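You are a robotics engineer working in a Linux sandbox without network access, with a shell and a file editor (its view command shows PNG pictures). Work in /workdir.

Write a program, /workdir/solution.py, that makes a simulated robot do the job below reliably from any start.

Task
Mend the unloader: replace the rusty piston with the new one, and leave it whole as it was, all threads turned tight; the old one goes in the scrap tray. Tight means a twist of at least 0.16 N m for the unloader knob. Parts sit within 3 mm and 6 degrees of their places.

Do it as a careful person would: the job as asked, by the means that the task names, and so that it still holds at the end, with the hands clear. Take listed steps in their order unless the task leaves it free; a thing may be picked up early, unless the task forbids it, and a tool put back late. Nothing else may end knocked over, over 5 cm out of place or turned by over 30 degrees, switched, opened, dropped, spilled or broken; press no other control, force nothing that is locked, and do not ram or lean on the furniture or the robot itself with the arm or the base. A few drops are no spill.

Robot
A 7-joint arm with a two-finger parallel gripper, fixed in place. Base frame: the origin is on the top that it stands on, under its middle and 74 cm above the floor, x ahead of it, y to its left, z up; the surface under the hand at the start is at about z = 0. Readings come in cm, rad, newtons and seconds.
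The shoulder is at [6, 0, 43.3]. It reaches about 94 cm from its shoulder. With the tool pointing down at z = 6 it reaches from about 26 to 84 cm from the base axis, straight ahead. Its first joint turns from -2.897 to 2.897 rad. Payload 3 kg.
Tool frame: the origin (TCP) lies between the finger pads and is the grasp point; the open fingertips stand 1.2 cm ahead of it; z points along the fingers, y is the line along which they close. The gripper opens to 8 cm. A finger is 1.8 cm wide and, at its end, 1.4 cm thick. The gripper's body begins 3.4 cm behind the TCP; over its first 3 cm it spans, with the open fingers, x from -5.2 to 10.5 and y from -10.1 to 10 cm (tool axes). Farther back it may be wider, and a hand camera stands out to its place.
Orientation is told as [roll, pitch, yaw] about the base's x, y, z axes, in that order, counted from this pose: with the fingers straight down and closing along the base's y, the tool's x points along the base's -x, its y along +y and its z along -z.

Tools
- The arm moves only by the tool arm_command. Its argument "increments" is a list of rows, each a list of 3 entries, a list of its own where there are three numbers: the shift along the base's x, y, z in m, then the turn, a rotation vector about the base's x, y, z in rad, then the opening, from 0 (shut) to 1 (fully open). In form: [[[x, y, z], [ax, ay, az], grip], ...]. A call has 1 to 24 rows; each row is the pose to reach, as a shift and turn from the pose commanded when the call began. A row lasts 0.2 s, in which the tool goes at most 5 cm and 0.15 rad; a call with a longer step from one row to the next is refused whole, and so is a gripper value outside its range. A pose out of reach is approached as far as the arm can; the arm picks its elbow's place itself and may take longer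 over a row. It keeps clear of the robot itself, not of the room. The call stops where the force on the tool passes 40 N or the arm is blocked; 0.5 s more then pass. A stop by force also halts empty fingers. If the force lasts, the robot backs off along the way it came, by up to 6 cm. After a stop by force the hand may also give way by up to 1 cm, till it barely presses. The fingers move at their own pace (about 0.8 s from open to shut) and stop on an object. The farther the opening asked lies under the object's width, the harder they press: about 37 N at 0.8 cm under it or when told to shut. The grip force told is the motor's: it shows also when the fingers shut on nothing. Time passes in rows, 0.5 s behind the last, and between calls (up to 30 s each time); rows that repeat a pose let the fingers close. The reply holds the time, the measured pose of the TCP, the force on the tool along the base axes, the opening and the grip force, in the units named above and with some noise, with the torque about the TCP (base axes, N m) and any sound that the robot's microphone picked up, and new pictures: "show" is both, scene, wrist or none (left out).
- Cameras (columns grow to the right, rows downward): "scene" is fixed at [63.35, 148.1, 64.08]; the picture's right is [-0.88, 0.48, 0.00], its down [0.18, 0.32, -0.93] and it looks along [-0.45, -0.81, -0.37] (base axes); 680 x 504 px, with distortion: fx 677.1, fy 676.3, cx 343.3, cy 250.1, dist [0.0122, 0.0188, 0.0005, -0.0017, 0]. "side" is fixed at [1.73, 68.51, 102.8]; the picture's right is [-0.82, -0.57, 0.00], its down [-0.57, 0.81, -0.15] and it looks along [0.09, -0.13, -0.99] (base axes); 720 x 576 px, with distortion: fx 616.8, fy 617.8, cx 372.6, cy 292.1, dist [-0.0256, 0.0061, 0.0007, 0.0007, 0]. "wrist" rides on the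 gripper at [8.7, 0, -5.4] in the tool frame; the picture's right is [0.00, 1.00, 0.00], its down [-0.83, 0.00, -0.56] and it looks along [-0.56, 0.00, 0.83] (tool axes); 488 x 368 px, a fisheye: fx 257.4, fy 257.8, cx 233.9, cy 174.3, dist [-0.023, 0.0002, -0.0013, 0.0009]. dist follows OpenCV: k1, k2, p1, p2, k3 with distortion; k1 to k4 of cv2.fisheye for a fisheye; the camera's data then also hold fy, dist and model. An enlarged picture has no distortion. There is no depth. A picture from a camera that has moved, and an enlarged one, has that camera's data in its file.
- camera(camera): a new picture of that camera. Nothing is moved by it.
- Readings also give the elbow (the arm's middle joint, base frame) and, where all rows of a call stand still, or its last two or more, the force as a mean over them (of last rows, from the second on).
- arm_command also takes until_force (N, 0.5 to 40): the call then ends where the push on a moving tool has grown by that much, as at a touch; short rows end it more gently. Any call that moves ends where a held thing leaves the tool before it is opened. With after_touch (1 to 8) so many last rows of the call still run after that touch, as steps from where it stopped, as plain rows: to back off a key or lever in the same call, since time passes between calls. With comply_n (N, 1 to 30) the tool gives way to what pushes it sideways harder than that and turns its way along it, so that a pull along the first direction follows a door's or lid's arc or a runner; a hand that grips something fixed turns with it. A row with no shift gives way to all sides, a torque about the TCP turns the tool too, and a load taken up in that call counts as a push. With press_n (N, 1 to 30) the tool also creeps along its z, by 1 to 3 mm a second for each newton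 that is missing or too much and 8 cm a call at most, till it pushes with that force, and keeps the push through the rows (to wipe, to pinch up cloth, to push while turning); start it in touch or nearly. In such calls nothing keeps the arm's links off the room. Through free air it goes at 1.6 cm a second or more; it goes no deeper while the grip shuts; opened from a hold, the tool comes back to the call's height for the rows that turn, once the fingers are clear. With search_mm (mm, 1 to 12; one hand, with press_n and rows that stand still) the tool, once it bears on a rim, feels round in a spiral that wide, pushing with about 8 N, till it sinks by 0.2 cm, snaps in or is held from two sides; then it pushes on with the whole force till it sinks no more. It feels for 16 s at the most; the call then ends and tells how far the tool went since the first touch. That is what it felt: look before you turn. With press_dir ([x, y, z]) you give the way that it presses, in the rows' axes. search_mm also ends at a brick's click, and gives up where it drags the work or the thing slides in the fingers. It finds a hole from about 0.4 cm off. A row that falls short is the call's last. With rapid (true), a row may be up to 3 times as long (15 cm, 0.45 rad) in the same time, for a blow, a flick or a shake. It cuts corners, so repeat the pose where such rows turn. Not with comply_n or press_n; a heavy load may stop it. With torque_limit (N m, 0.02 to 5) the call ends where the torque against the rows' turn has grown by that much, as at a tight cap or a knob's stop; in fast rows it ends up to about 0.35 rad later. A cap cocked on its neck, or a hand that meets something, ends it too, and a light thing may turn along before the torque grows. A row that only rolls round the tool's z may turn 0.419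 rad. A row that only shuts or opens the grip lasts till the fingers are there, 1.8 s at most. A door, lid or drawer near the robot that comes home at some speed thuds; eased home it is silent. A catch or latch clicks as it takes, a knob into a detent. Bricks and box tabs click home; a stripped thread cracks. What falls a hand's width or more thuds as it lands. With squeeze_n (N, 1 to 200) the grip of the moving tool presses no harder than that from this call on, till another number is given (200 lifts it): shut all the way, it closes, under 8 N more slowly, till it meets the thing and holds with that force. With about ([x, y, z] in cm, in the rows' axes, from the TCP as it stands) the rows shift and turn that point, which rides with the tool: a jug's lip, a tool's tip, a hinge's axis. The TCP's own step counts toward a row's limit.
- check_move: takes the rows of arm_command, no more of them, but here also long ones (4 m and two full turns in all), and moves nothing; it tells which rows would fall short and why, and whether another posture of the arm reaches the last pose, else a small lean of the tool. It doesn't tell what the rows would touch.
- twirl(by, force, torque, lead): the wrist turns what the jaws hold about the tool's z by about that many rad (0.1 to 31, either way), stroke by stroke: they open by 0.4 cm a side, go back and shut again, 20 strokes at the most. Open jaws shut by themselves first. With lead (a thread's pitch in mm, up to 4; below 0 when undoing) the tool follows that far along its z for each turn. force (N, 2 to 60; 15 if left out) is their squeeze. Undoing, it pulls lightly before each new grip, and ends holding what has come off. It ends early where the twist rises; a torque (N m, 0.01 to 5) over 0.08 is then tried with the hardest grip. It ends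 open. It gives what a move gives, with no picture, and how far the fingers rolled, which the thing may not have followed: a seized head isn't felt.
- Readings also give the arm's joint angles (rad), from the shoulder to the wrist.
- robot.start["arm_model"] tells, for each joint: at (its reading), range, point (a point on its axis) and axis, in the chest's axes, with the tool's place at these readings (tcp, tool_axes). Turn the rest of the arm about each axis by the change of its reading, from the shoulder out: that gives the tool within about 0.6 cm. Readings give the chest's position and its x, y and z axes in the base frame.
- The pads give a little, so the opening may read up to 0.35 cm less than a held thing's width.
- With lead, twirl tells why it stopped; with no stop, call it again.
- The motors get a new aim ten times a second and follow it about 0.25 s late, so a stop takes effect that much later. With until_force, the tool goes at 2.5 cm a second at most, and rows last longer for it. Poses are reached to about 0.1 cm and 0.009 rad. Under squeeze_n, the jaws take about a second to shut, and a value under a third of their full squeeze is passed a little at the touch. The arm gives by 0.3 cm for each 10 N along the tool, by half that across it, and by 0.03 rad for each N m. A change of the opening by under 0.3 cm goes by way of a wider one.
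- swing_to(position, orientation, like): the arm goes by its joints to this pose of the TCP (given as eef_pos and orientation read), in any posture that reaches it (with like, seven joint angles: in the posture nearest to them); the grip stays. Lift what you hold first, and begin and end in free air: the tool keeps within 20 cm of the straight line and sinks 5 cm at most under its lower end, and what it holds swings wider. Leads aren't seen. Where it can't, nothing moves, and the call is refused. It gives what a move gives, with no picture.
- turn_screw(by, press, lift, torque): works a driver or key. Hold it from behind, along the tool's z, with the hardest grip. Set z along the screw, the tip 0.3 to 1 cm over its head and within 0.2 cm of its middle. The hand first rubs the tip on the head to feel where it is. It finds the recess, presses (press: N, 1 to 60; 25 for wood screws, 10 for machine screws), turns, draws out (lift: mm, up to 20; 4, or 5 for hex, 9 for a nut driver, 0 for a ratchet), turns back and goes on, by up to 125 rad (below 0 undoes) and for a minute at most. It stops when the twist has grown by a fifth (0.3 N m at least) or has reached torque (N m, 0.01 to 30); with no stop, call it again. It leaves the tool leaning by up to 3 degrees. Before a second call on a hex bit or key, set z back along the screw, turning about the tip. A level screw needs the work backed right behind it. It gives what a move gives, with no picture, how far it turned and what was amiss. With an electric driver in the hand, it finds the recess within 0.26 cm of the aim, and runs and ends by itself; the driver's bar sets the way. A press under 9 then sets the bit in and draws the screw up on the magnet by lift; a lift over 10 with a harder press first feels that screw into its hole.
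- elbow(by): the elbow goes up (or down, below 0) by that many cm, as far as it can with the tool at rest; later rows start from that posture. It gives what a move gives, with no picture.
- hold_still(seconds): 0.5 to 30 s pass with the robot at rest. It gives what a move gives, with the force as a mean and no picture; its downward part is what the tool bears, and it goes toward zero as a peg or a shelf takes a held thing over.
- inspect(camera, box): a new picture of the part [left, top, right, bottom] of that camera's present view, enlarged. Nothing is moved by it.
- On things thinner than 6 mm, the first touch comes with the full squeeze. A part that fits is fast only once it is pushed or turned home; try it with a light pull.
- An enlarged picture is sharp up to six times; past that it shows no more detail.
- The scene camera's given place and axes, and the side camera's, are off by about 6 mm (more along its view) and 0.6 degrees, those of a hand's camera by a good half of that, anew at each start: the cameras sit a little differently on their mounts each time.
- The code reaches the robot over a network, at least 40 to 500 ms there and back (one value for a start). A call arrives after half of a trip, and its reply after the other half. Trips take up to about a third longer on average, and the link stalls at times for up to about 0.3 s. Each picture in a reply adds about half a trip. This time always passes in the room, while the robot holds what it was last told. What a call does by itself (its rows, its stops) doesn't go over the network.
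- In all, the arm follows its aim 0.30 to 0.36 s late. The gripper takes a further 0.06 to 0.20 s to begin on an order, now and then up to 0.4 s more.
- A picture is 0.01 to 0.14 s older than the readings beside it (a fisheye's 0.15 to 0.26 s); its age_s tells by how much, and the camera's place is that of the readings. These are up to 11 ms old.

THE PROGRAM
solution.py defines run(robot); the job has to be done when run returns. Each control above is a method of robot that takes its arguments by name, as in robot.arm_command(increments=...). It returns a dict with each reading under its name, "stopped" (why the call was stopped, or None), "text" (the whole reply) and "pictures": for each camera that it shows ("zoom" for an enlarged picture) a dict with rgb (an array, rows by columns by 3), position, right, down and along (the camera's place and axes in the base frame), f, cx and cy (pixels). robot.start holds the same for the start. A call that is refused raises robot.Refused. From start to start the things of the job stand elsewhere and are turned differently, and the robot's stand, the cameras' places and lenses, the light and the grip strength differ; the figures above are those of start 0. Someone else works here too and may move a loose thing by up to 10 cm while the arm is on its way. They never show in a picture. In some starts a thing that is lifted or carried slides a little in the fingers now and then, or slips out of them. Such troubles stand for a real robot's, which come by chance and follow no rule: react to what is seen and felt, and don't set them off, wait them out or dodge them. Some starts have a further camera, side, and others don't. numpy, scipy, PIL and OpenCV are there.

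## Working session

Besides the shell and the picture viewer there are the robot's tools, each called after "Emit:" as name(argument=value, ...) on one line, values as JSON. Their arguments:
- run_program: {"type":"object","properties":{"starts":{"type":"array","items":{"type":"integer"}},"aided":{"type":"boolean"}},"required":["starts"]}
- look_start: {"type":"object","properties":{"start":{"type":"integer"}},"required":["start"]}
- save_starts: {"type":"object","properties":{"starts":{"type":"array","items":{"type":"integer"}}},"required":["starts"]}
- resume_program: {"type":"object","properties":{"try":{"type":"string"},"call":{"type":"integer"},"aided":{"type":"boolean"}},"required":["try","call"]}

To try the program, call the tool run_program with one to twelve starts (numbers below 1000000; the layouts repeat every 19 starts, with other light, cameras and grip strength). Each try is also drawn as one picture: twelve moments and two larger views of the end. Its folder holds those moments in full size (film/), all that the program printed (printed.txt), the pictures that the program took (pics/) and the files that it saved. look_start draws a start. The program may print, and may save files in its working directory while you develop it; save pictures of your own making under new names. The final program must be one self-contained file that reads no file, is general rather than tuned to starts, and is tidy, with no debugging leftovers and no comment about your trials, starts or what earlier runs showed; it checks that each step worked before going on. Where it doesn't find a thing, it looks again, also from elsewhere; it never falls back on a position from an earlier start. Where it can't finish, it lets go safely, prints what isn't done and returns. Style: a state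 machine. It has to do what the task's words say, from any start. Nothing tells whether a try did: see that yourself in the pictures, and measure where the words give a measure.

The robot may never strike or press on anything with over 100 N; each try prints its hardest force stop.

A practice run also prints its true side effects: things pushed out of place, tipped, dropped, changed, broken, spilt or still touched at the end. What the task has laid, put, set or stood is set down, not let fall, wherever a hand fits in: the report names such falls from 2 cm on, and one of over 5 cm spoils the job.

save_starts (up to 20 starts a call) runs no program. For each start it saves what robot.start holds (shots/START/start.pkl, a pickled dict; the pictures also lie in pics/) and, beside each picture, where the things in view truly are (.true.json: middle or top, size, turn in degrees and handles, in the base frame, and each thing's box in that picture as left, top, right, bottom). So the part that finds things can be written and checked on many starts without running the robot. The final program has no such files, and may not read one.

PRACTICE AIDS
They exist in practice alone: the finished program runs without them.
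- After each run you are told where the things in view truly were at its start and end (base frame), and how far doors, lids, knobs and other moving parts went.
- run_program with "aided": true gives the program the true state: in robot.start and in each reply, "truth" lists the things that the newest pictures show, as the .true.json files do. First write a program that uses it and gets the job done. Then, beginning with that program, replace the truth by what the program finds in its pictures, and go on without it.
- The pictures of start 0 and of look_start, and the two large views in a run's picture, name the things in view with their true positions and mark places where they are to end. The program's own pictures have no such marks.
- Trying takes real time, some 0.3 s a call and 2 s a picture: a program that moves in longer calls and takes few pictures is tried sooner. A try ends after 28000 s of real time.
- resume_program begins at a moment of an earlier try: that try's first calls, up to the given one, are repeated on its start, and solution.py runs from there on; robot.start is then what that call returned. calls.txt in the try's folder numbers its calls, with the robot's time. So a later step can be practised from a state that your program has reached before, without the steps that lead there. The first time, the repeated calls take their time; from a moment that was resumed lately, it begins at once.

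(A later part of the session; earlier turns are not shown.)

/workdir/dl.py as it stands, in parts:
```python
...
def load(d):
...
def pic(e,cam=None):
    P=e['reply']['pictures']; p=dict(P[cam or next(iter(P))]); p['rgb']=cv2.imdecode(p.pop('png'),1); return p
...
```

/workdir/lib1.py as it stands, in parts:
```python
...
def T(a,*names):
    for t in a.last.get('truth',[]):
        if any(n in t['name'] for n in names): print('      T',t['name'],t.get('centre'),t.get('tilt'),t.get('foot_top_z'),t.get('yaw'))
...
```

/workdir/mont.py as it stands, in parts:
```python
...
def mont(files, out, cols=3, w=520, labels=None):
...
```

```bash
cd /workdir; ls; ls runs; cat lib0.py lib1.py logw.py e8.py dl.py lg.py mont.py mk.sh
```

```text
dl.py
e1.py
e2.py
e3.py
e4.py
e5.py
e6.py
e7.py
e8.py
lg.py
lib0.py
lib1.py
logw.py
mk.sh
mont.py
ov.py
pics
runs
shots
solution.py
start0
v
002_start3
003_start3
004_start3
005_start3
006_start3
007_start3
008_start0
008_start1
008_start12
008_start6
009_start0
010_start0
011_start0
011_start1
011_start12
011_start6
012_start21
012_start22
012_start23
012_start24
012_start26
012_start27
012_start28
012_start29
012_start30
012_start31
012_start32
012_start33
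import numpy as np, cv2
from scipy.spatial.transform import Rotation as Rot
R0=np.diag([-1.,1,-1])
class A:
    def __init__(s,robot):
        s.r=robot; s.last=robot.start; s.g=1.0
    @property
    def p(s): return np.array(s.last['eef_pos'],float)
    @property
    def R(s): return Rot.from_euler('xyz',s.last['orientation'])
    def call(s,name,quiet=False,**k):
        r=getattr(s.r,name)(**k)
        if 'eef_pos' in r: s.last=r
        if not quiet:
            print('>>',name,{a:b for a,b in k.items() if a!='increments'}); print('   '+' | '.join(l for l in r['text'].split('\n') if not l.startswith(('chest','elbow'))))
        return r
    def move(s,p,yaw=None,g=None,step=4.0,R=None,hold=0,**k):
        if g is not None: s.g=g
        d=np.array(p,float)-s.p
        if R is None: R=s.R if yaw is None else Rot.from_euler('z',yaw)
        rv=(R*s.R.inv()).as_rotvec()
        n=int(max(1,np.ceil(np.linalg.norm(d)/step),np.ceil(np.linalg.norm(rv)/0.14)))
        if n+hold>24:
            f=20/n
            s.call('arm_command',increments=[[list(d/100*f*i/20),list(rv*f*i/20),s.g] for i in range(1,21)],**k)
            if s.last['stopped']: return s.last
            return s.move(p,R=R,step=step,hold=hold,**k)
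        rows=[[list(d/100*i/n),list(rv*i/n),s.g] for i in range(1,n+1)]
        rows+= [rows[-1]]*hold
        return s.call('arm_command',increments=rows,**k)
    def grip(s,g,**k):
        s.g=g
        return s.call('arm_command',increments=[[[0,0,0],[0,0,0],g]],**k)
    def truth(s,n):
        for t in s.last.get('truth',[]):
            if t['name']==n: return t
def project(pic,P):
    d=np.atleast_2d(P)-pic['position']
    c=np.stack([d@pic['right'],d@pic['down'],d@pic['along']],-1)
    x=c[:,:2]/c[:,2:]
    k=pic.get('dist'); m=pic.get('model')
    if m=='fisheye':
        r=np.linalg.norm(c[:,:2],axis=1); th=np.arctan2(r,c[:,2])
        td=th*(1+k[0]*th**2+k[1]*th**4+k[2]*th**6+k[3]*th**8)
        x=c[:,:2]*(td/np.maximum(r,1e-9))[:,None]
    elif k is not None:
        r2=(x**2).sum(1); f=1+k[0]*r2+k[1]*r2**2+k[4]*r2**3
        x=np.stack([x[:,0]*f+2*k[2]*x[:,0]*x[:,1]+k[3]*(r2+2*x[:,0]**2),x[:,1]*f+k[2]*(r2+2*x[:,1]**2)+2*k[3]*x[:,0]*x[:,1]],-1)
    return x*[pic['f'],pic.get('fy',pic['f'])]+[pic['cx'],pic['cy']]
def zoom(a,cam,pic,P,rad):
    u=project(pic,P)[0]; h=rad/np.linalg.norm(np.array(P)-pic['position'])*pic['f']
    H,W=pic['rgb'].shape[:2]
    box=[int(max(0,u[0]-h*1.33)),int(max(0,u[1]-h)),int(min(W,u[0]+h*1.33)),int(min(H,u[1]+h))]
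    r=a.r.inspect(camera=cam,box=box); print('zoom',cam,box,r['text'],{k:(v if k!='rgb' else v.shape) for k,v in r['pictures']['zoom'].items()})
    return r
class B(A):
    def __init__(s,robot):
        A.__init__(s,robot); s.sync()
    def sync(s):
        s.c=s.p.copy(); s.cR=s.R
    def call(s,name,tag='',**k):
        r=getattr(s.r,name)(**k)
        if 'eef_pos' in r: s.last=r
        rest=[l for l in r['text'].split('\n') if not l.startswith(('chest','elbow','joint','ft_f' if 'mean force' in r else 'zzz'))]
        print('>>',name.replace('arm_command',''),tag,{a:b for a,b in k.items() if a!='increments'} or '',' | '.join(rest).replace('orientation','o').replace('eef_pos','p').replace('grip_','')[:330])
        return r
    def move(s,p,yaw=None,g=None,step=4.0,R=None,hold=0,**k):
        if g is not None: s.g=g
        p=np.array(p,float); d=p-s.c
        if R is None: R=s.cR if yaw is None else Rot.from_euler('z',yaw)
        rv=(R*s.cR.inv()).as_rotvec()
        n=int(max(1,np.ceil(np.linalg.norm(d)/step),np.ceil(np.linalg.norm(rv)/0.14)))
        if n+hold>24:
            f=20/n
            s.move(s.c+d*f*0.999,R=Rot.from_rotvec(rv*f*0.999)*s.cR,step=step,**k)
            if s.last['stopped']: return s.last
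            return s.move(p,R=R,step=step,hold=hold,**k)
        rows=[[list(d/100*i/n),list(rv*i/n),s.g] for i in range(1,n+1)]
        rows+= [rows[-1]]*hold
        r=s.call('arm_command',tag=str(np.round(p,2)),increments=rows,**k)
        if r['stopped'] and d.any():
            f=np.clip((s.p-s.c)@d/(d@d),0,1); s.c=s.c+f*d; s.cR=Rot.from_rotvec(rv*f)*s.cR
        else: s.c=p; s.cR=R
        return r
def T(a,*names):
    for t in a.last.get('truth',[]):
        if any(n in t['name'] for n in names): print('      T',t['name'],t.get('centre'),t.get('tilt'),t.get('foot_top_z'),t.get('yaw'))
def zoom(a,cam,pic,P,rad):
    u=project(pic,P)[0]; h=rad/np.linalg.norm(np.array(P)-pic['position'])*pic['f']
    H,W=pic['rgb'].shape[:2]; q=1 if cam=='wrist' else 1.33
    box=[int(max(0,u[0]-h*q)),int(max(0,u[1]-h)),int(min(W,u[0]+h*q)),int(min(H,u[1]+h))]
    return a.r.inspect(camera=cam,box=box)
def wz(a,P,rad):
    r=a.r.camera(camera='wrist'); return zoom(a,'wrist',r['pictures']['wrist'],P,rad)
import pickle as _pk
class Log:
    def __init__(s,robot):
        s.robot=robot; s.start=robot.start; s.Refused=robot.Refused; s.log=[]; s.tag=''; s.add('start',{},robot.start)
    def add(s,name,k,r):
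        e={a:b for a,b in r.items() if a not in('pictures','arm_model')}
        e['pictures']={c:{**{a:b for a,b in p.items() if a!='rgb'},'png':cv2.imencode('.png',p['rgb'])[1]} for c,p in (r.get('pictures') or {}).items()}
        s.log.append(dict(name=name,args=k,tag=s.tag,reply=e))
    def __getattr__(s,name):
        def f(**k):
            r=getattr(s.robot,name)(**k); s.add(name,k,r); return r
        return f
    def dump(s): _pk.dump(s.log,open('log.pkl','wb'))
class Stop(Exception): pass
def wrap(a): return (a+np.pi)%(2*np.pi)-np.pi
class Arm:
    def __init__(s,robot):
        s.r=robot; s.last=robot.start; s.g=1.0; s.yaw=0.; s.sync()
    @property
    def p(s): return np.array(s.last['eef_pos'],float)
    @property
    def R(s): return Rot.from_euler('xyz',s.last['orientation'])
    def sync(s):
        s.c=s.p; s.cR=s.R; s.yaw+=wrap(s.last['orientation'][2]-s.yaw)
    def call(s,name,**k):
        s.last=getattr(s.r,name)(**k); return s.last
    def rows(s,poses,**k):
        rows=[[((p-s.c)/100).tolist(),(Rot.from_euler('z',y)*s.cR.inv()).as_rotvec().tolist(),s.g] for p,y in poses]
        r=s.call('arm_command',increments=rows,**k)
        if r['stopped'] or 'out of reach' in r['text']:
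            s.yaw=min((y for _,y in poses),key=lambda y:abs(wrap(y-r['orientation'][2]))); s.sync(); return False
        s.c,s.yaw=poses[-1]; s.cR=Rot.from_euler('z',s.yaw); return True
    def move(s,p=None,yaw=None,g=None,step=4.,turn=0.14,hold=0,must=True,**k):
        if g is not None: s.g=g
        p=s.c if p is None else np.array(p,float); yaw=s.yaw if yaw is None else yaw
        n=int(max(1,np.ceil(np.linalg.norm(p-s.c)/step),np.ceil(abs(yaw-s.yaw)/turn)))
        poses=[(s.c+(p-s.c)*i/n,s.yaw+(yaw-s.yaw)*i/n) for i in range(1,n+1)]+[(p,yaw)]*hold
        per=min(24,int(2.9/max(abs(yaw-s.yaw)/n,1e-6)))
        for i in range(0,len(poses),per):
            if not s.rows(poses[i:i+per],**k):
                if must: raise Stop(s.last['text'])
                return False
        return True
    def grip(s,g,**k):
        s.g=g; return s.call('arm_command',increments=[[[0,0,0],[0,0,0],g]],**k)
    def side(s):
        d=s.p[:2]-[6,0]; d/=np.linalg.norm(d); e=np.array(s.last['elbow'][:2])-[6,0]; return d[0]*e[1]-d[1]*e[0]
    def upright(s):
        if abs(s.side())>5:
            b=s.side(); s.call('elbow',by=15); 
def run(robot):
    L=Log(robot)
    try: job(L)
    except Stop as e: print('STOP',str(e).replace('\n',' | ')); L.camera(camera='wrist'); L.hold_still(seconds=3); L.camera(camera='wrist')
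    finally: L.dump()
def job(L):
    a=Arm(L)
    def tr(n):
        for e in L.log[::-1]:
            for t in e['reply'].get('truth',[]):
                if t['name']==n: return t
    def pos(n): return np.array(tr(n)['centre'],float)
    w=L.start['pictures']['wrist']; Rt=a.R.as_matrix()@R0
    mount={k:Rt.T@(w[k]-(a.p if k=='position' else 0)) for k in('position','right','down','along')}
    def wz(P,rad,tag):
        Rt=a.R.as_matrix()@R0; pic=dict(w); pic.update({k:Rt@v+(a.p if k=='position' else 0) for k,v in mount.items()})
        L.tag=tag; zoom(a,'wrist',pic,P,rad); L.tag=''
    def wide(tag): L.tag=tag; L.camera(camera='wrist'); L.tag=''
    k=pos('unloader knob'); az=np.arctan2(k[1],k[0]-6); K=k[:2]; psi=np.radians(tr('unloader knob')['yaw'])
    u=np.array([np.cos(psi),np.sin(psi)]); v=np.array([-u[1],u[0]])
    def dirv(y): return np.array([np.cos(y),np.sin(y)])
    def held(n,what=''):
        t=tr(n); d=np.array(t['centre'])-a.p
        if np.hypot(*d[:2])>0.25 or t['tilt']>2 or abs(d[2]+(0.5 if 'spring' in n else 1.5))>0.25: print('  HELD',what,n,np.round(d,2),'tilt',t['tilt'],'w',a.last['grip_width'],'t',a.last['t'])
    sc=L.start['pictures']['scene']; L.tag='scene zoom'; zoom(a,'scene',sc,[*K,3],17); L.tag=''
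    a.move([*a.p[:2],33]); a.move([*K,33],az)
    for y in (-1.4,0.1,1.6,3.1):
        a.move([*(K-6*dirv(az+y)),31],az+y,hold=2); wide('survey'); wz(pos('new piston')+[2,3,0],11,'tile')
    for y in (3.1,1.6,0.1,-1.4):
        a.move([*K,17],az+y,hold=2); wz(k,4.5,'knob_on')
    a.move([*K,17],az+0.8); a.upright(); a.move([*K,17],az-0.9); a.move([*K,11.1],hold=2,step=2,g=0.66); wz(k,4.5,'knob_pre')
    z=11.1; total=0
    for i in range(11):
        a.grip(0,squeeze_n=25); f0=a.last['mean force']
        a.move([*K,z+(0.13 if total<20 else 0.25)])
        a.move(yaw=az+2.5,turn=0.4); total+=3.4; z+=3.4/2/np.pi*0.15
        if i>6: print('stroke',i,a.last['t'],f0,a.last['ft_force'],a.last['torque'],np.round(a.p-a.c,2),tr('unloader knob')['yaw'],pos('unloader knob'),round(a.side(),1),a.last['joint angles'][6])
        if total>22:
            if a.move([*K,z+1.2],step=0.3,until_force=5,must=False): break
        a.grip(0.66); a.move([*K,z]); a.move(yaw=az-0.9,turn=0.4)
    else: raise Stop('not off')
    def lift(n,z,rad,dz):
        a.move([*a.c[:2],z],step=1.5,hold=2); held(n,'lift'); wz(a.p-[0,0,dz],rad,'held '+n)
    def put(n,xy,z0,y,g):
        a.move([*xy,18],y,hold=2); held(n,'carried'); a.upright(); wide('before put '+n)
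        a.move([*xy,z0+2.5],y); a.move([*xy,z0-1.5],y,step=0.4,until_force=3,must=False); held(n,'put'); a.grip(g); a.move([*xy,18],y)
    lift('unloader knob',18.5,4.5,1.5)
    np_=pos('new piston')[:2]; tray=pos('scrap tray')[:2] if tr('scrap tray') else K+16*u
    spots=[K+i*u-j*v for i in(-10,-5,0,5,10) for j in(13,17,9)]
    spots=[s for s in spots if np.linalg.norm(s-np_)>8 and np.linalg.norm(s-tray)>13 and np.linalg.norm(s-K)>12.5]
    KP=spots[0]; SP=[s for s in spots if np.linalg.norm(s-KP)>12][0]
    py=(psi+np.pi/2-az+0.8)%np.pi-0.8+az
    put('unloader knob',KP,4.3,py,0.8)
    a.move([*K,15],py,g=0.5,hold=2); wz([*K,9.5],3.5,'spring_on'); a.move([*K,11.1],hold=2,step=2); a.grip(0,squeeze_n=15)
    lift('unloader spring',15,2.5,0.5); put('unloader spring',SP,1.9,py,0.5)
    a.move([*K,14],az,g=0.5,hold=2); wz([*K,8.5],3.5,'rusty_on'); a.move([*K,9.4],az,hold=2,step=2); a.grip(0,squeeze_n=25)
    lift('rusty piston',15,3.2,1.5); wide('tray'); tray=pos('scrap tray')[:2]; tray=tray+2.5*tray/np.linalg.norm(tray)
    top=min(15,22.6-np.sqrt(max(0,21.3**2-(np.linalg.norm(tray-[6,0])-8.8)**2))) if np.linalg.norm(tray-[6,0])<30 else 15
    mid=(tray+K)/2
    a.move([*mid,15]); a.move([*mid,top]); a.move([*tray,top],hold=2); held('rusty piston','carried'); wide('before put rusty')
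    a.move([*tray,6.5]); a.move([*tray,3],step=0.4,until_force=3,must=False); held('rusty piston','put'); a.grip(0.4); a.move([*tray,top],hold=2); wz([*tray,3],3.5,'stand rusty piston'); a.move([*mid,top]); a.move([*mid,15]); wide('after tray')
    a.move([*K,13],az,hold=2); wz([*K,7.5],2.8,'neck')
    def pick(n,z,y,g,sq,rad):
        a.move([*a.c[:2],18]); wide('find '+n)
        for i in range(3):
            p=pos(n); a.move([*p[:2],18],y,g=g); a.upright(); a.move([*p[:2],z+6],y,hold=2); wz(p,rad+0.5,'stand '+n)
            if np.linalg.norm(pos(n)-p)<0.3: break
            print('MOVED',n,p,pos(n)); a.move([*a.c[:2],18])
        a.move([*p[:2],z],y,step=1.5,hold=2); wz(p,rad,'pre '+n); a.grip(0,squeeze_n=sq); held(n,'gripped')
    def insert(n,z0,z1,dz,rad,g):
        a.move([*K,max(z0,15)],az+0.8,hold=2); held(n,'carried')
        off=pos(n)[:2]-a.p[:2]; a.move([*(K-off),z0],hold=2); wz(a.p-[0,0,dz],rad,'over '+n)
        a.move([*(K-off),z1-0.6],step=0.4,until_force=4,must=False); held(n,'in'); a.grip(g); a.move([*K,z1+5],hold=2); T(a,n); wz([*K,z1-1],rad+.5,'in '+n)
    ly=np.radians(tr('unloader leaflet')['yaw']); d=pos('new piston')[:2]-pos('unloader leaflet')[:2]
    ny=py if -d@dirv(ly+np.pi/2)>22 else az+wrap(ly+np.pi/2-az)
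    if ny<az-1.75: ny+=2*np.pi
    pick('new piston',4.0,ny,0.5,25,3.3); lift('new piston',15,3.2,1.5); insert('new piston',13.5,9.4,1.5,3.2,0.5)
    pick('unloader spring',1.9,py,0.5,15,2.3); lift('unloader spring',15,2.5,0.5); insert('unloader spring',14,11.1,0.5,2.5,0.5)
    pick('unloader knob',4.3,py,0.8,25,4.3); lift('unloader knob',18.5,4.5,1.5); insert('unloader knob',18,11.7,1.5,4.5,0.8)
import pickle,cv2,numpy as np,glob
def load(d):
    L=pickle.load(open(d+'/log.pkl','rb')); last=None; seen={}
    for i,e in enumerate(L):
        r=e['reply']; e['i']=i
        if 'eef_pos' in r: last=r
        e['state']=last
        for t in r.get('truth',[]): seen[t['name']]=t
        e['truth']=dict(seen)
    return L
def pic(e,cam=None):
    P=e['reply']['pictures']; p=dict(P[cam or next(iter(P))]); p['rgb']=cv2.imdecode(p.pop('png'),1); return p
def tagged(L,tag): return [e for e in L if e['tag'].startswith(tag) and e['reply']['pictures']]
import sys,pickle,numpy as np
L=pickle.load(open(sys.argv[1]+'/log.pkl','rb'))
a,b=(int(sys.argv[2]),int(sys.argv[3])) if len(sys.argv)>2 else (0,999)
for i,e in enumerate(L):
    r=e['reply']
    if not a<=i<=b or 'eef_pos' not in r: continue
    ar={k:v for k,v in e['args'].items() if k!='increments'}
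    ex=[l for l in r['text'].split('\n') if not l.startswith(('t:','eef','orie','ft_f','mean f','torque','grip_','joint','elbow','chest','stops so','hardest'))]
    print(i,e['name'][:5],ar or '',r['t'],r['eef_pos'],round(r['orientation'][2],2),'w',r['grip_width'],r['grip_force'],'q',np.round(r['joint angles'],1).tolist(),' | '.join(ex)[:200])
import sys, cv2, numpy as np
def mont(files, out, cols=3, w=520, labels=None):
    ims=[]
    for i,f in enumerate(files):
        im=cv2.imread(f) if isinstance(f,str) else f
        h=int(w*0.76)
        s=min(w/im.shape[1],h/im.shape[0])
        im=cv2.resize(im,None,fx=s,fy=s,interpolation=cv2.INTER_AREA if s<1 else cv2.INTER_CUBIC)
        c=np.zeros((h,w,3),np.uint8); c[:im.shape[0],:im.shape[1]]=im[:h,:w]
        lab=labels[i] if labels else (f[-28:] if isinstance(f,str) else str(i))
        cv2.putText(c,lab,(3,14),0,0.45,(0,0,0),3);cv2.putText(c,lab,(3,14),0,0.45,(0,255,255),1)
        ims.append(c)
    while len(ims)%cols: ims.append(np.zeros_like(ims[0]))
    cv2.imwrite(out,np.vstack([np.hstack(ims[i:i+cols]) for i in range(0,len(ims),cols)]))
if __name__=='__main__':
    mont(sys.argv[4:],sys.argv[1],int(sys.argv[2]),int(sys.argv[3]))
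#!/bin/bash
cat lib0.py lib1.py logw.py $1 > solution.py
```

```bash
cd /workdir; cat > v1.py <<'E'
from dl import *; from mont import mont
import sys
L=load('runs/012_start21')
for e in L:
    if e['reply']['pictures']: print(e['i'],e['tag'],list(e['reply']['pictures']),e['state']['t'])
ims=[];lab=[]
for e in L:
    if e['reply']['pictures'] and e['i']>0:
        ims.append(pic(e)['rgb'][...,::-1].copy()); lab.append(e['tag'])
mont(ims[:20],'v/a.png',5,400,lab[:20]); mont(ims[20:],'v/b.png',5,400,lab[20:])
E
python v1.py
```

```text
0  ['scene', 'wrist', 'side'] 0.0
1 scene zoom ['zoom'] 0.0
5 survey ['wrist'] 7.6
6 tile ['zoom'] 7.6
8 survey ['wrist'] 11.6
9 tile ['zoom'] 11.6
11 survey ['wrist'] 15.7
12 tile ['zoom'] 15.7
14 survey ['wrist'] 19.8
15 tile ['zoom'] 19.8
17 knob_on ['zoom'] 22.5
19 knob_on ['zoom'] 26.2
21 knob_on ['zoom'] 30.0
23 knob_on ['zoom'] 33.8
28 knob_pre ['zoom'] 45.5
92 held unloader knob ['zoom'] 146.5
95 before put unloader knob ['wrist'] 151.6
101 spring_on ['zoom'] 161.0
105 held unloader spring ['zoom'] 167.2
108 before put unloader spring ['wrist'] 171.1
114 rusty_on ['zoom'] 181.9
118 held rusty piston ['zoom'] 188.3
119 tray ['wrist'] 188.3
123 before put rusty ['wrist'] 192.8
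128 stand rusty piston ['zoom'] 199.9
131 after tray ['wrist'] 202.6
133 neck ['zoom'] 204.5
135 find new piston ['wrist'] 206.1
139 stand new piston ['zoom'] 212.7
141 pre new piston ['zoom'] 215.1
144 held new piston ['zoom'] 220.4
147 over new piston ['zoom'] 224.4
151 in new piston ['zoom'] 230.8
153 find unloader spring ['wrist'] 232.2
157 stand unloader spring ['zoom'] 237.5
159 pre unloader spring ['zoom'] 239.8
162 held unloader spring ['zoom'] 245.8
165 over unloader spring ['zoom'] 249.6
169 in unloader spring ['zoom'] 255.6
171 find unloader knob ['wrist'] 257.0
175 stand unloader knob ['zoom'] 262.5
177 pre unloader knob ['zoom'] 265.0
180 held unloader knob ['zoom'] 270.8
183 over unloader knob ['zoom'] 274.8
187 in unloader knob ['zoom'] 282.7
```

View /workdir/v/a.png

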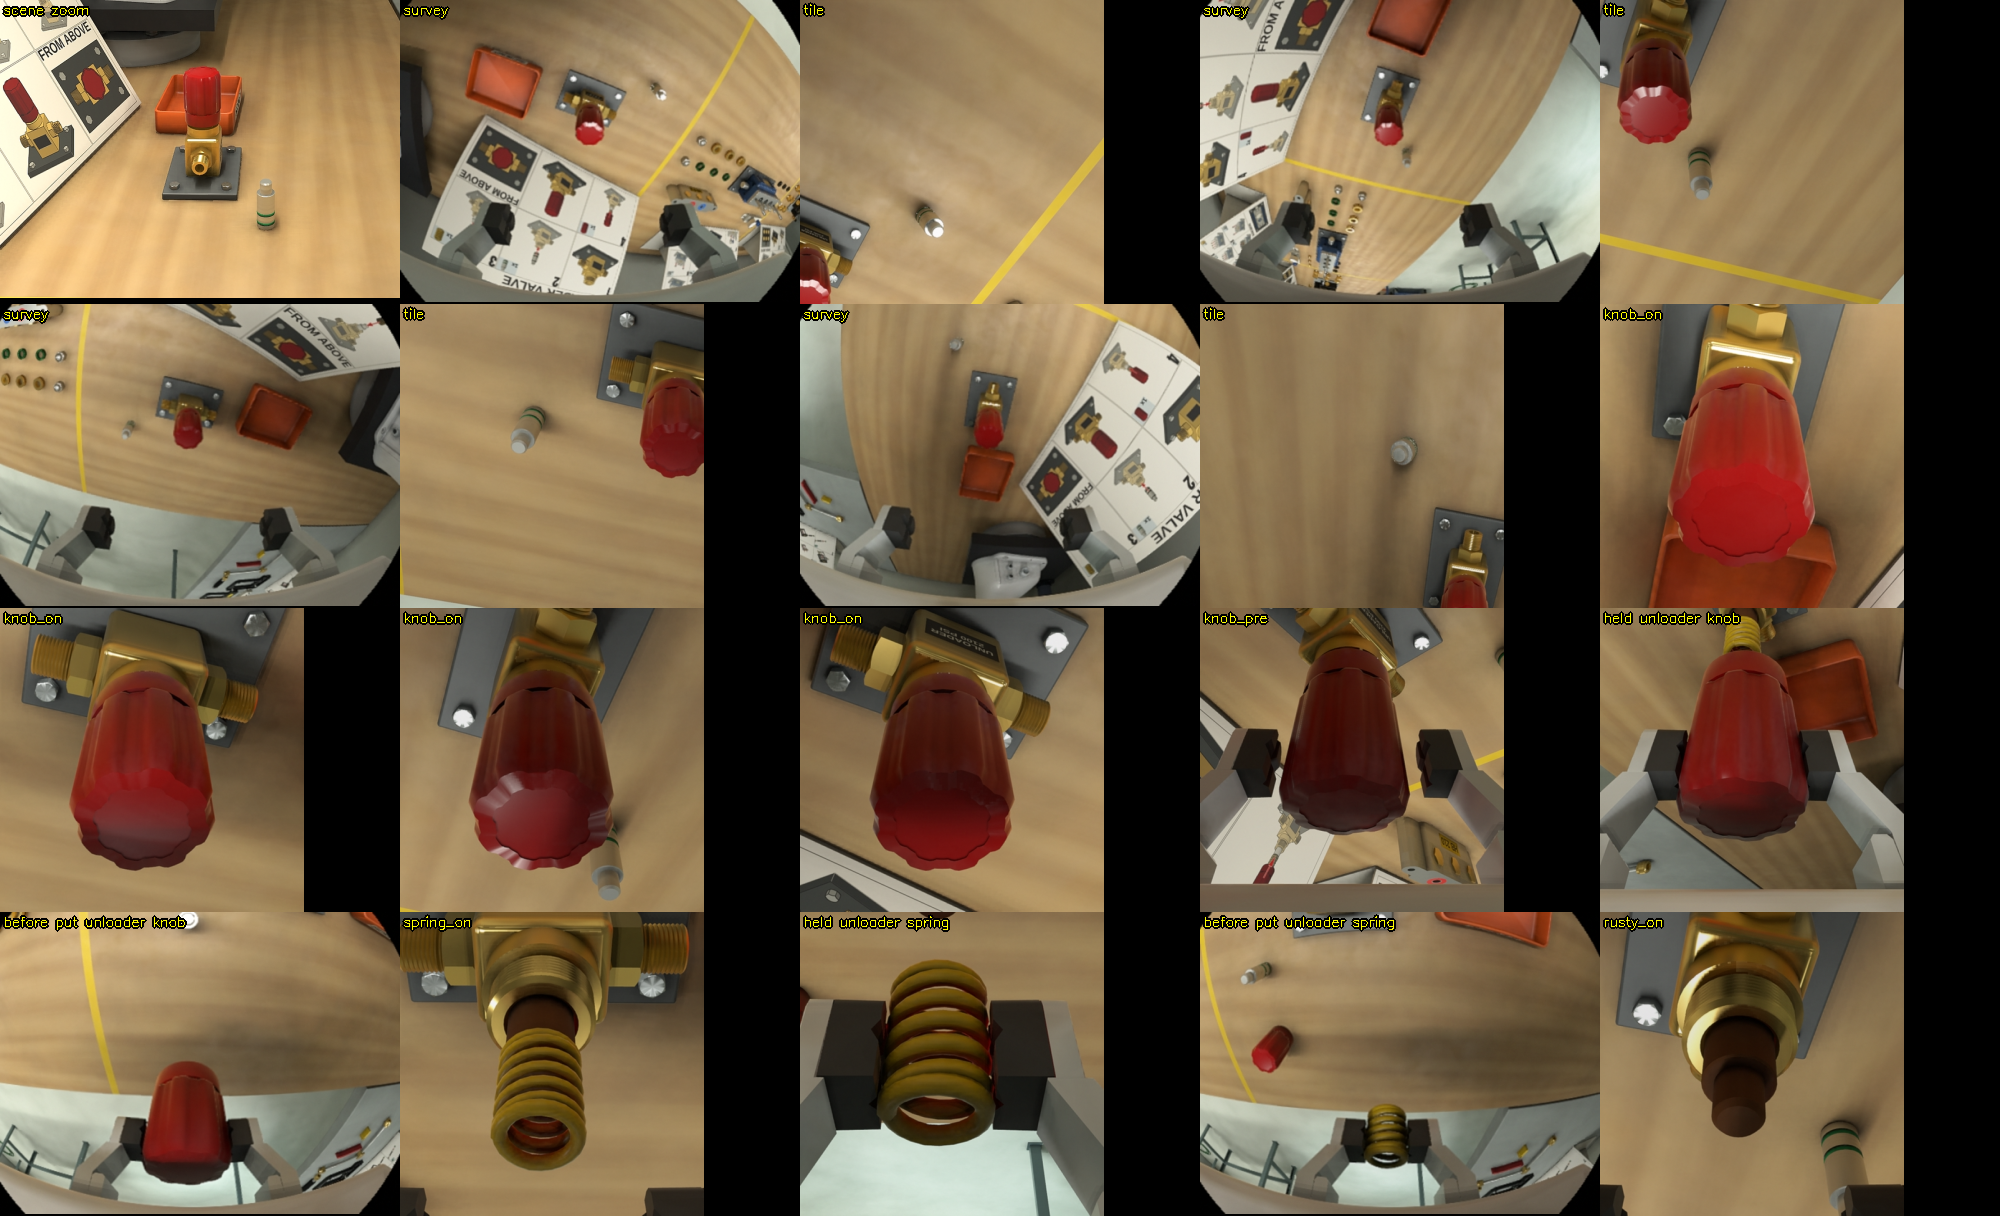

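View /workdir/v/b.png

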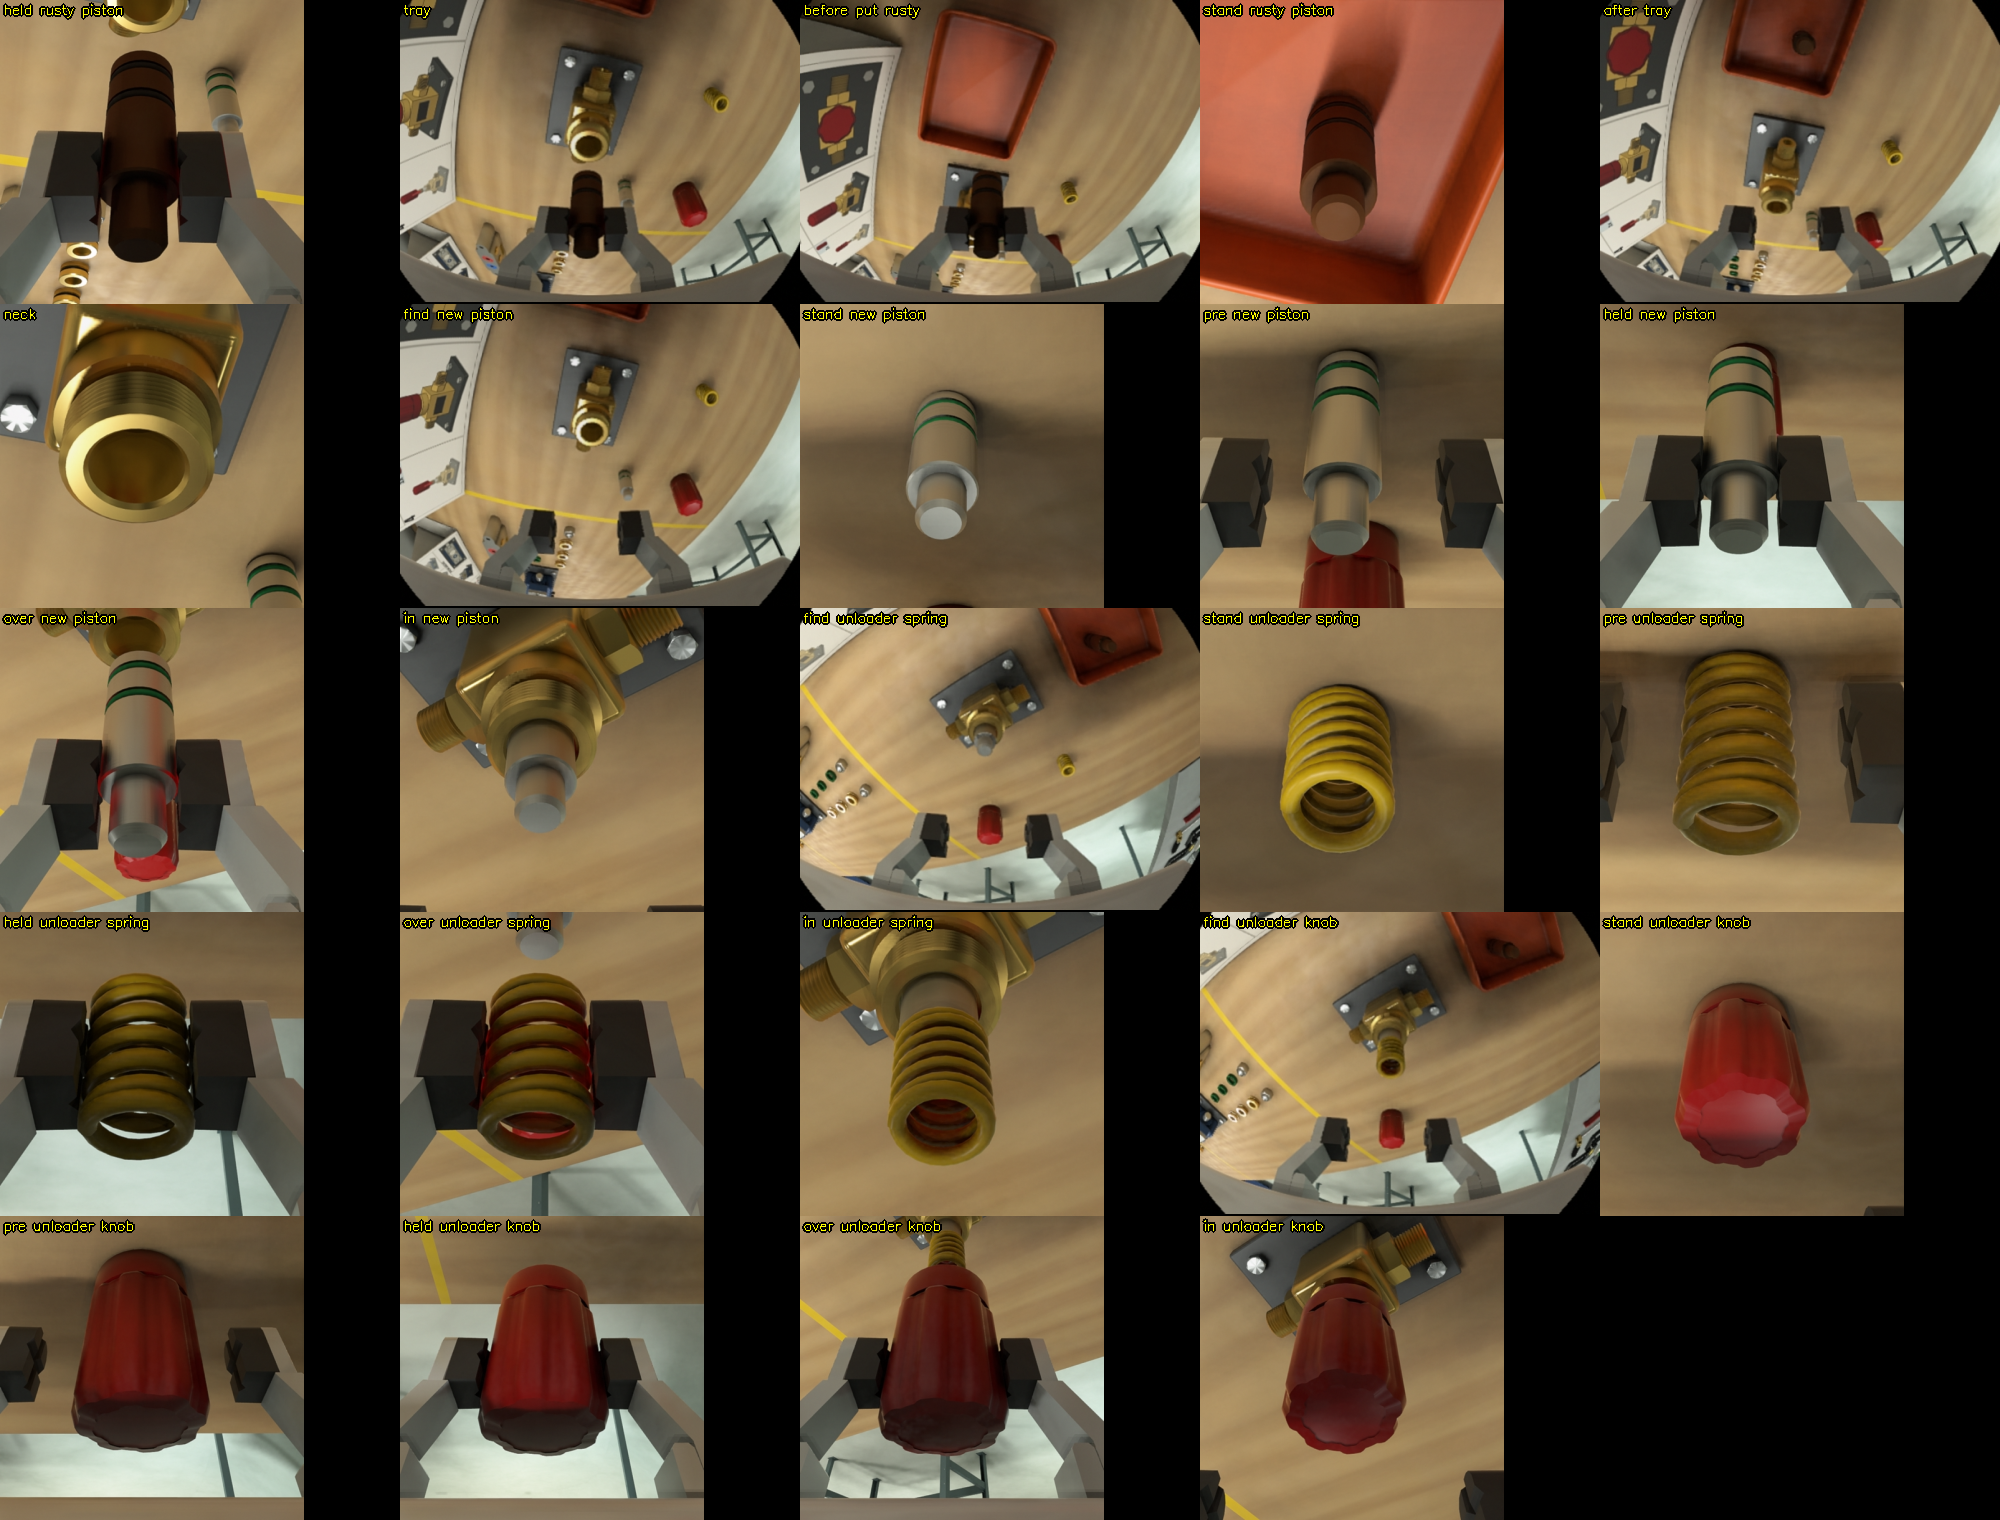

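```bash
cd /workdir; cat > v2.py <<'E'
from dl import *
import pickle
s=pickle.load(open('shots/0/start.pkl','rb'))
print(s['arm_model']); print([k for k in s]); print({k:v for k,v in s['pictures']['wrist'].items() if k!='rgb'})
import matplotlib; matplotlib.use('Agg'); import matplotlib.pyplot as plt
fig,ax=plt.subplots(4,3,figsize=(18,12))
for a,d in zip(ax.flat,sorted(glob.glob('runs/012*'))):
    L=load(d); T=[];S=[];Q=[];E=[]
    for e in L:
        r=e['reply']
        if 'eef_pos' in r:
            p=np.array(r['eef_pos'][:2])-[6,0]; p/=np.linalg.norm(p); el=np.array(r['elbow'][:2])-[6,0]
            T.append(r['t']); S.append(p[0]*el[1]-p[1]*el[0]); Q.append(r['joint angles'])
            if e['name']=='elbow': a.axvline(r['t'],c='k',lw=.5)
    Q=np.array(Q); a.plot(T,np.array(S)/10,'r',lw=2); a.plot(T,Q[:,6],'b',lw=.5); a.plot(T,Q[:,2],'g'); a.plot(T,Q[:,1],'m'); a.plot(T,Q[:,4],'c'); a.set_title(d); a.grid()
plt.tight_layout(); plt.savefig('v/a.png',dpi=90)
E
python v2.py; cat runs/012_start31/printed.txt | tail -20
```

```text
{'at': [1.16221, -0.11013, 0.06336, 2.49669, 0.01012, 0.75485, 1.21772], 'range': [[-2.86234, 2.86234], [-1.72788, 1.72788], [-2.86234, 2.86234], [0.10472, 3.03687], [-2.86234, 2.86234], [-0.57596, 3.12414], [-3.64774, 2.07694]], 'point': [[6.0, 0.0, 0.0], [6.0, 0.0, 0.0], [4.62, -3.19, 31.41], [7.39, 4.53, 32.32], [18.49, 34.89, 10.0], [18.49, 34.89, 10.0], [21.53, 43.14, -0.7]], 'axis': [[0.0, 0.0, 1.0], [-0.9177, 0.3973, 0.0], [-0.0437, -0.1009, 0.9939], [-0.9408, 0.3388, -0.007], [0.2369, 0.643, -0.7284], [-0.9383, 0.3458, 0.0], [0.0, 0.0, -1.0]], 'slides': [False, False, False, False, False, False, False], 'tcp': [21.53, 43.14, -10.7], 'tool_axes': [[-1.0, -0.0001, 0.0], [-0.0001, 1.0, 0.0], [0.0, 0.0, -1.0]]}
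['stopped', 'text', 't', 'eef_pos', 'orientation', 'ft_force', 'torque', 'grip_width', 'grip_force', 'joint angles', 'elbow', 'chest position', 'chest axes', 'pictures', 'arm_model']
{'position': array([12.96, 43.09, 37.95]), 'right': array([-7.e-04,  1.e+00,  2.e-04]), 'down': array([8.271e-01, 4.000e-04, 5.620e-01]), 'along': array([ 5.620e-01,  7.000e-04, -8.271e-01]), 'f': 257.4, 'cx': 233.9, 'cy': 174.3, 'fy': 257.8, 'dist': array([-0.023 ,  0.0002, -0.0013,  0.0009]), 'model': 'fisheye', 'age_s': 0.189}
stroke 7 150.9 [0.15, 0.37, 0.16] [2.1, 3.0, -0.7] [0.1, -0.08, 0.01] [ 0.07 -0.07 -0.03] -60.0 [40.  16.  10.5] -23.1 -1.513
STOP t: 161.7 | eef_pos: [50.07, 29.19, 18.03] | orientation: [0.0, 0.002, 1.571] | ft_force: [-0.3, 0.4, 0.0] | torque: [-0.02, 0.01, -0.02] | grip_width: 0.0 | grip_force: 9.1 | joint angles: [2.801, -0.623, -2.265, 2.234, -0.833, 0.654, -0.422] | elbow: [29.7, -1.61, 66.08] | joints allow a turn about the tool's z of: [2.443, -3.316] | chest position: [0.01, 0.02, 43.32] | chest axes: [[1.0, 0.0, 0.0], [0.0, 1.0, 0.0], [0.0, 0.0, 1.0]] | stopped in row 1: the held thing left the tool; the commanded pose is now the measured oneTraceback (most recent call last):
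  File "/workdir/v2.py", line 5, in <module>
    import matplotlib; matplotlib.use('Agg'); import matplotlib.pyplot as plt
    ^^^^^^^^^^^^^^^^^
ModuleNotFoundError: No module named 'matplotlib'
```

```bash
cd /workdir; cat > plt.py <<'E'
import cv2,numpy as np
def plot(series,ylim,title='',size=(420,600),vl=()):
    H,W=size; im=np.full((H,W,3),255,np.uint8); xs=np.concatenate([s[0] for s in series]); x0,x1=xs.min(),xs.max()
    X=lambda x:(np.asarray(x)-x0)/(x1-x0)*(W-1); Y=lambda y:(ylim[1]-np.asarray(y))/(ylim[1]-ylim[0])*(H-1)
    for y in range(int(ylim[0]),int(ylim[1])+1): cv2.line(im,(0,int(Y(y))),(W,int(Y(y))),(200,200,200) if y else (0,0,0),1)
    for x in vl: cv2.line(im,(int(X(x)),0),(int(X(x)),H),(0,0,0),1)
    for x,y,c,w in series: cv2.polylines(im,[np.c_[X(x),Y(y)].astype(np.int32)],False,c,w,16)
    cv2.putText(im,title,(5,15),0,.5,(0,0,0),1); return im
E
cat > v2.py <<'E'
from dl import *
from plt import plot
from mont import mont
ims=[]
for d in sorted(glob.glob('runs/012*')):
    L=load(d); T=[];S=[];Q=[];vl=[]
    for e in L:
        r=e['reply']
        if 'eef_pos' in r:
            p=np.array(r['eef_pos'][:2])-[6,0]; p/=np.linalg.norm(p); el=np.array(r['elbow'][:2])-[6,0]
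            T.append(r['t']); S.append(p[0]*el[1]-p[1]*el[0]); Q.append(r['joint angles'])
            if e['name']=='elbow': vl.append(r['t'])
    Q=np.array(Q); T=np.array(T)
    ims.append(plot([(T,np.array(S)/10,(0,0,255),2),(T,Q[:,6],(255,0,0),1),(T,Q[:,2],(0,160,0),1),(T,Q[:,1],(255,0,255),1),(T,Q[:,4],(200,200,0),1)],(-4,3),d,vl=vl))
mont(ims,'v/a.png',3,600,['']*12)
E
python v2.py
```

```text
(no output)
```

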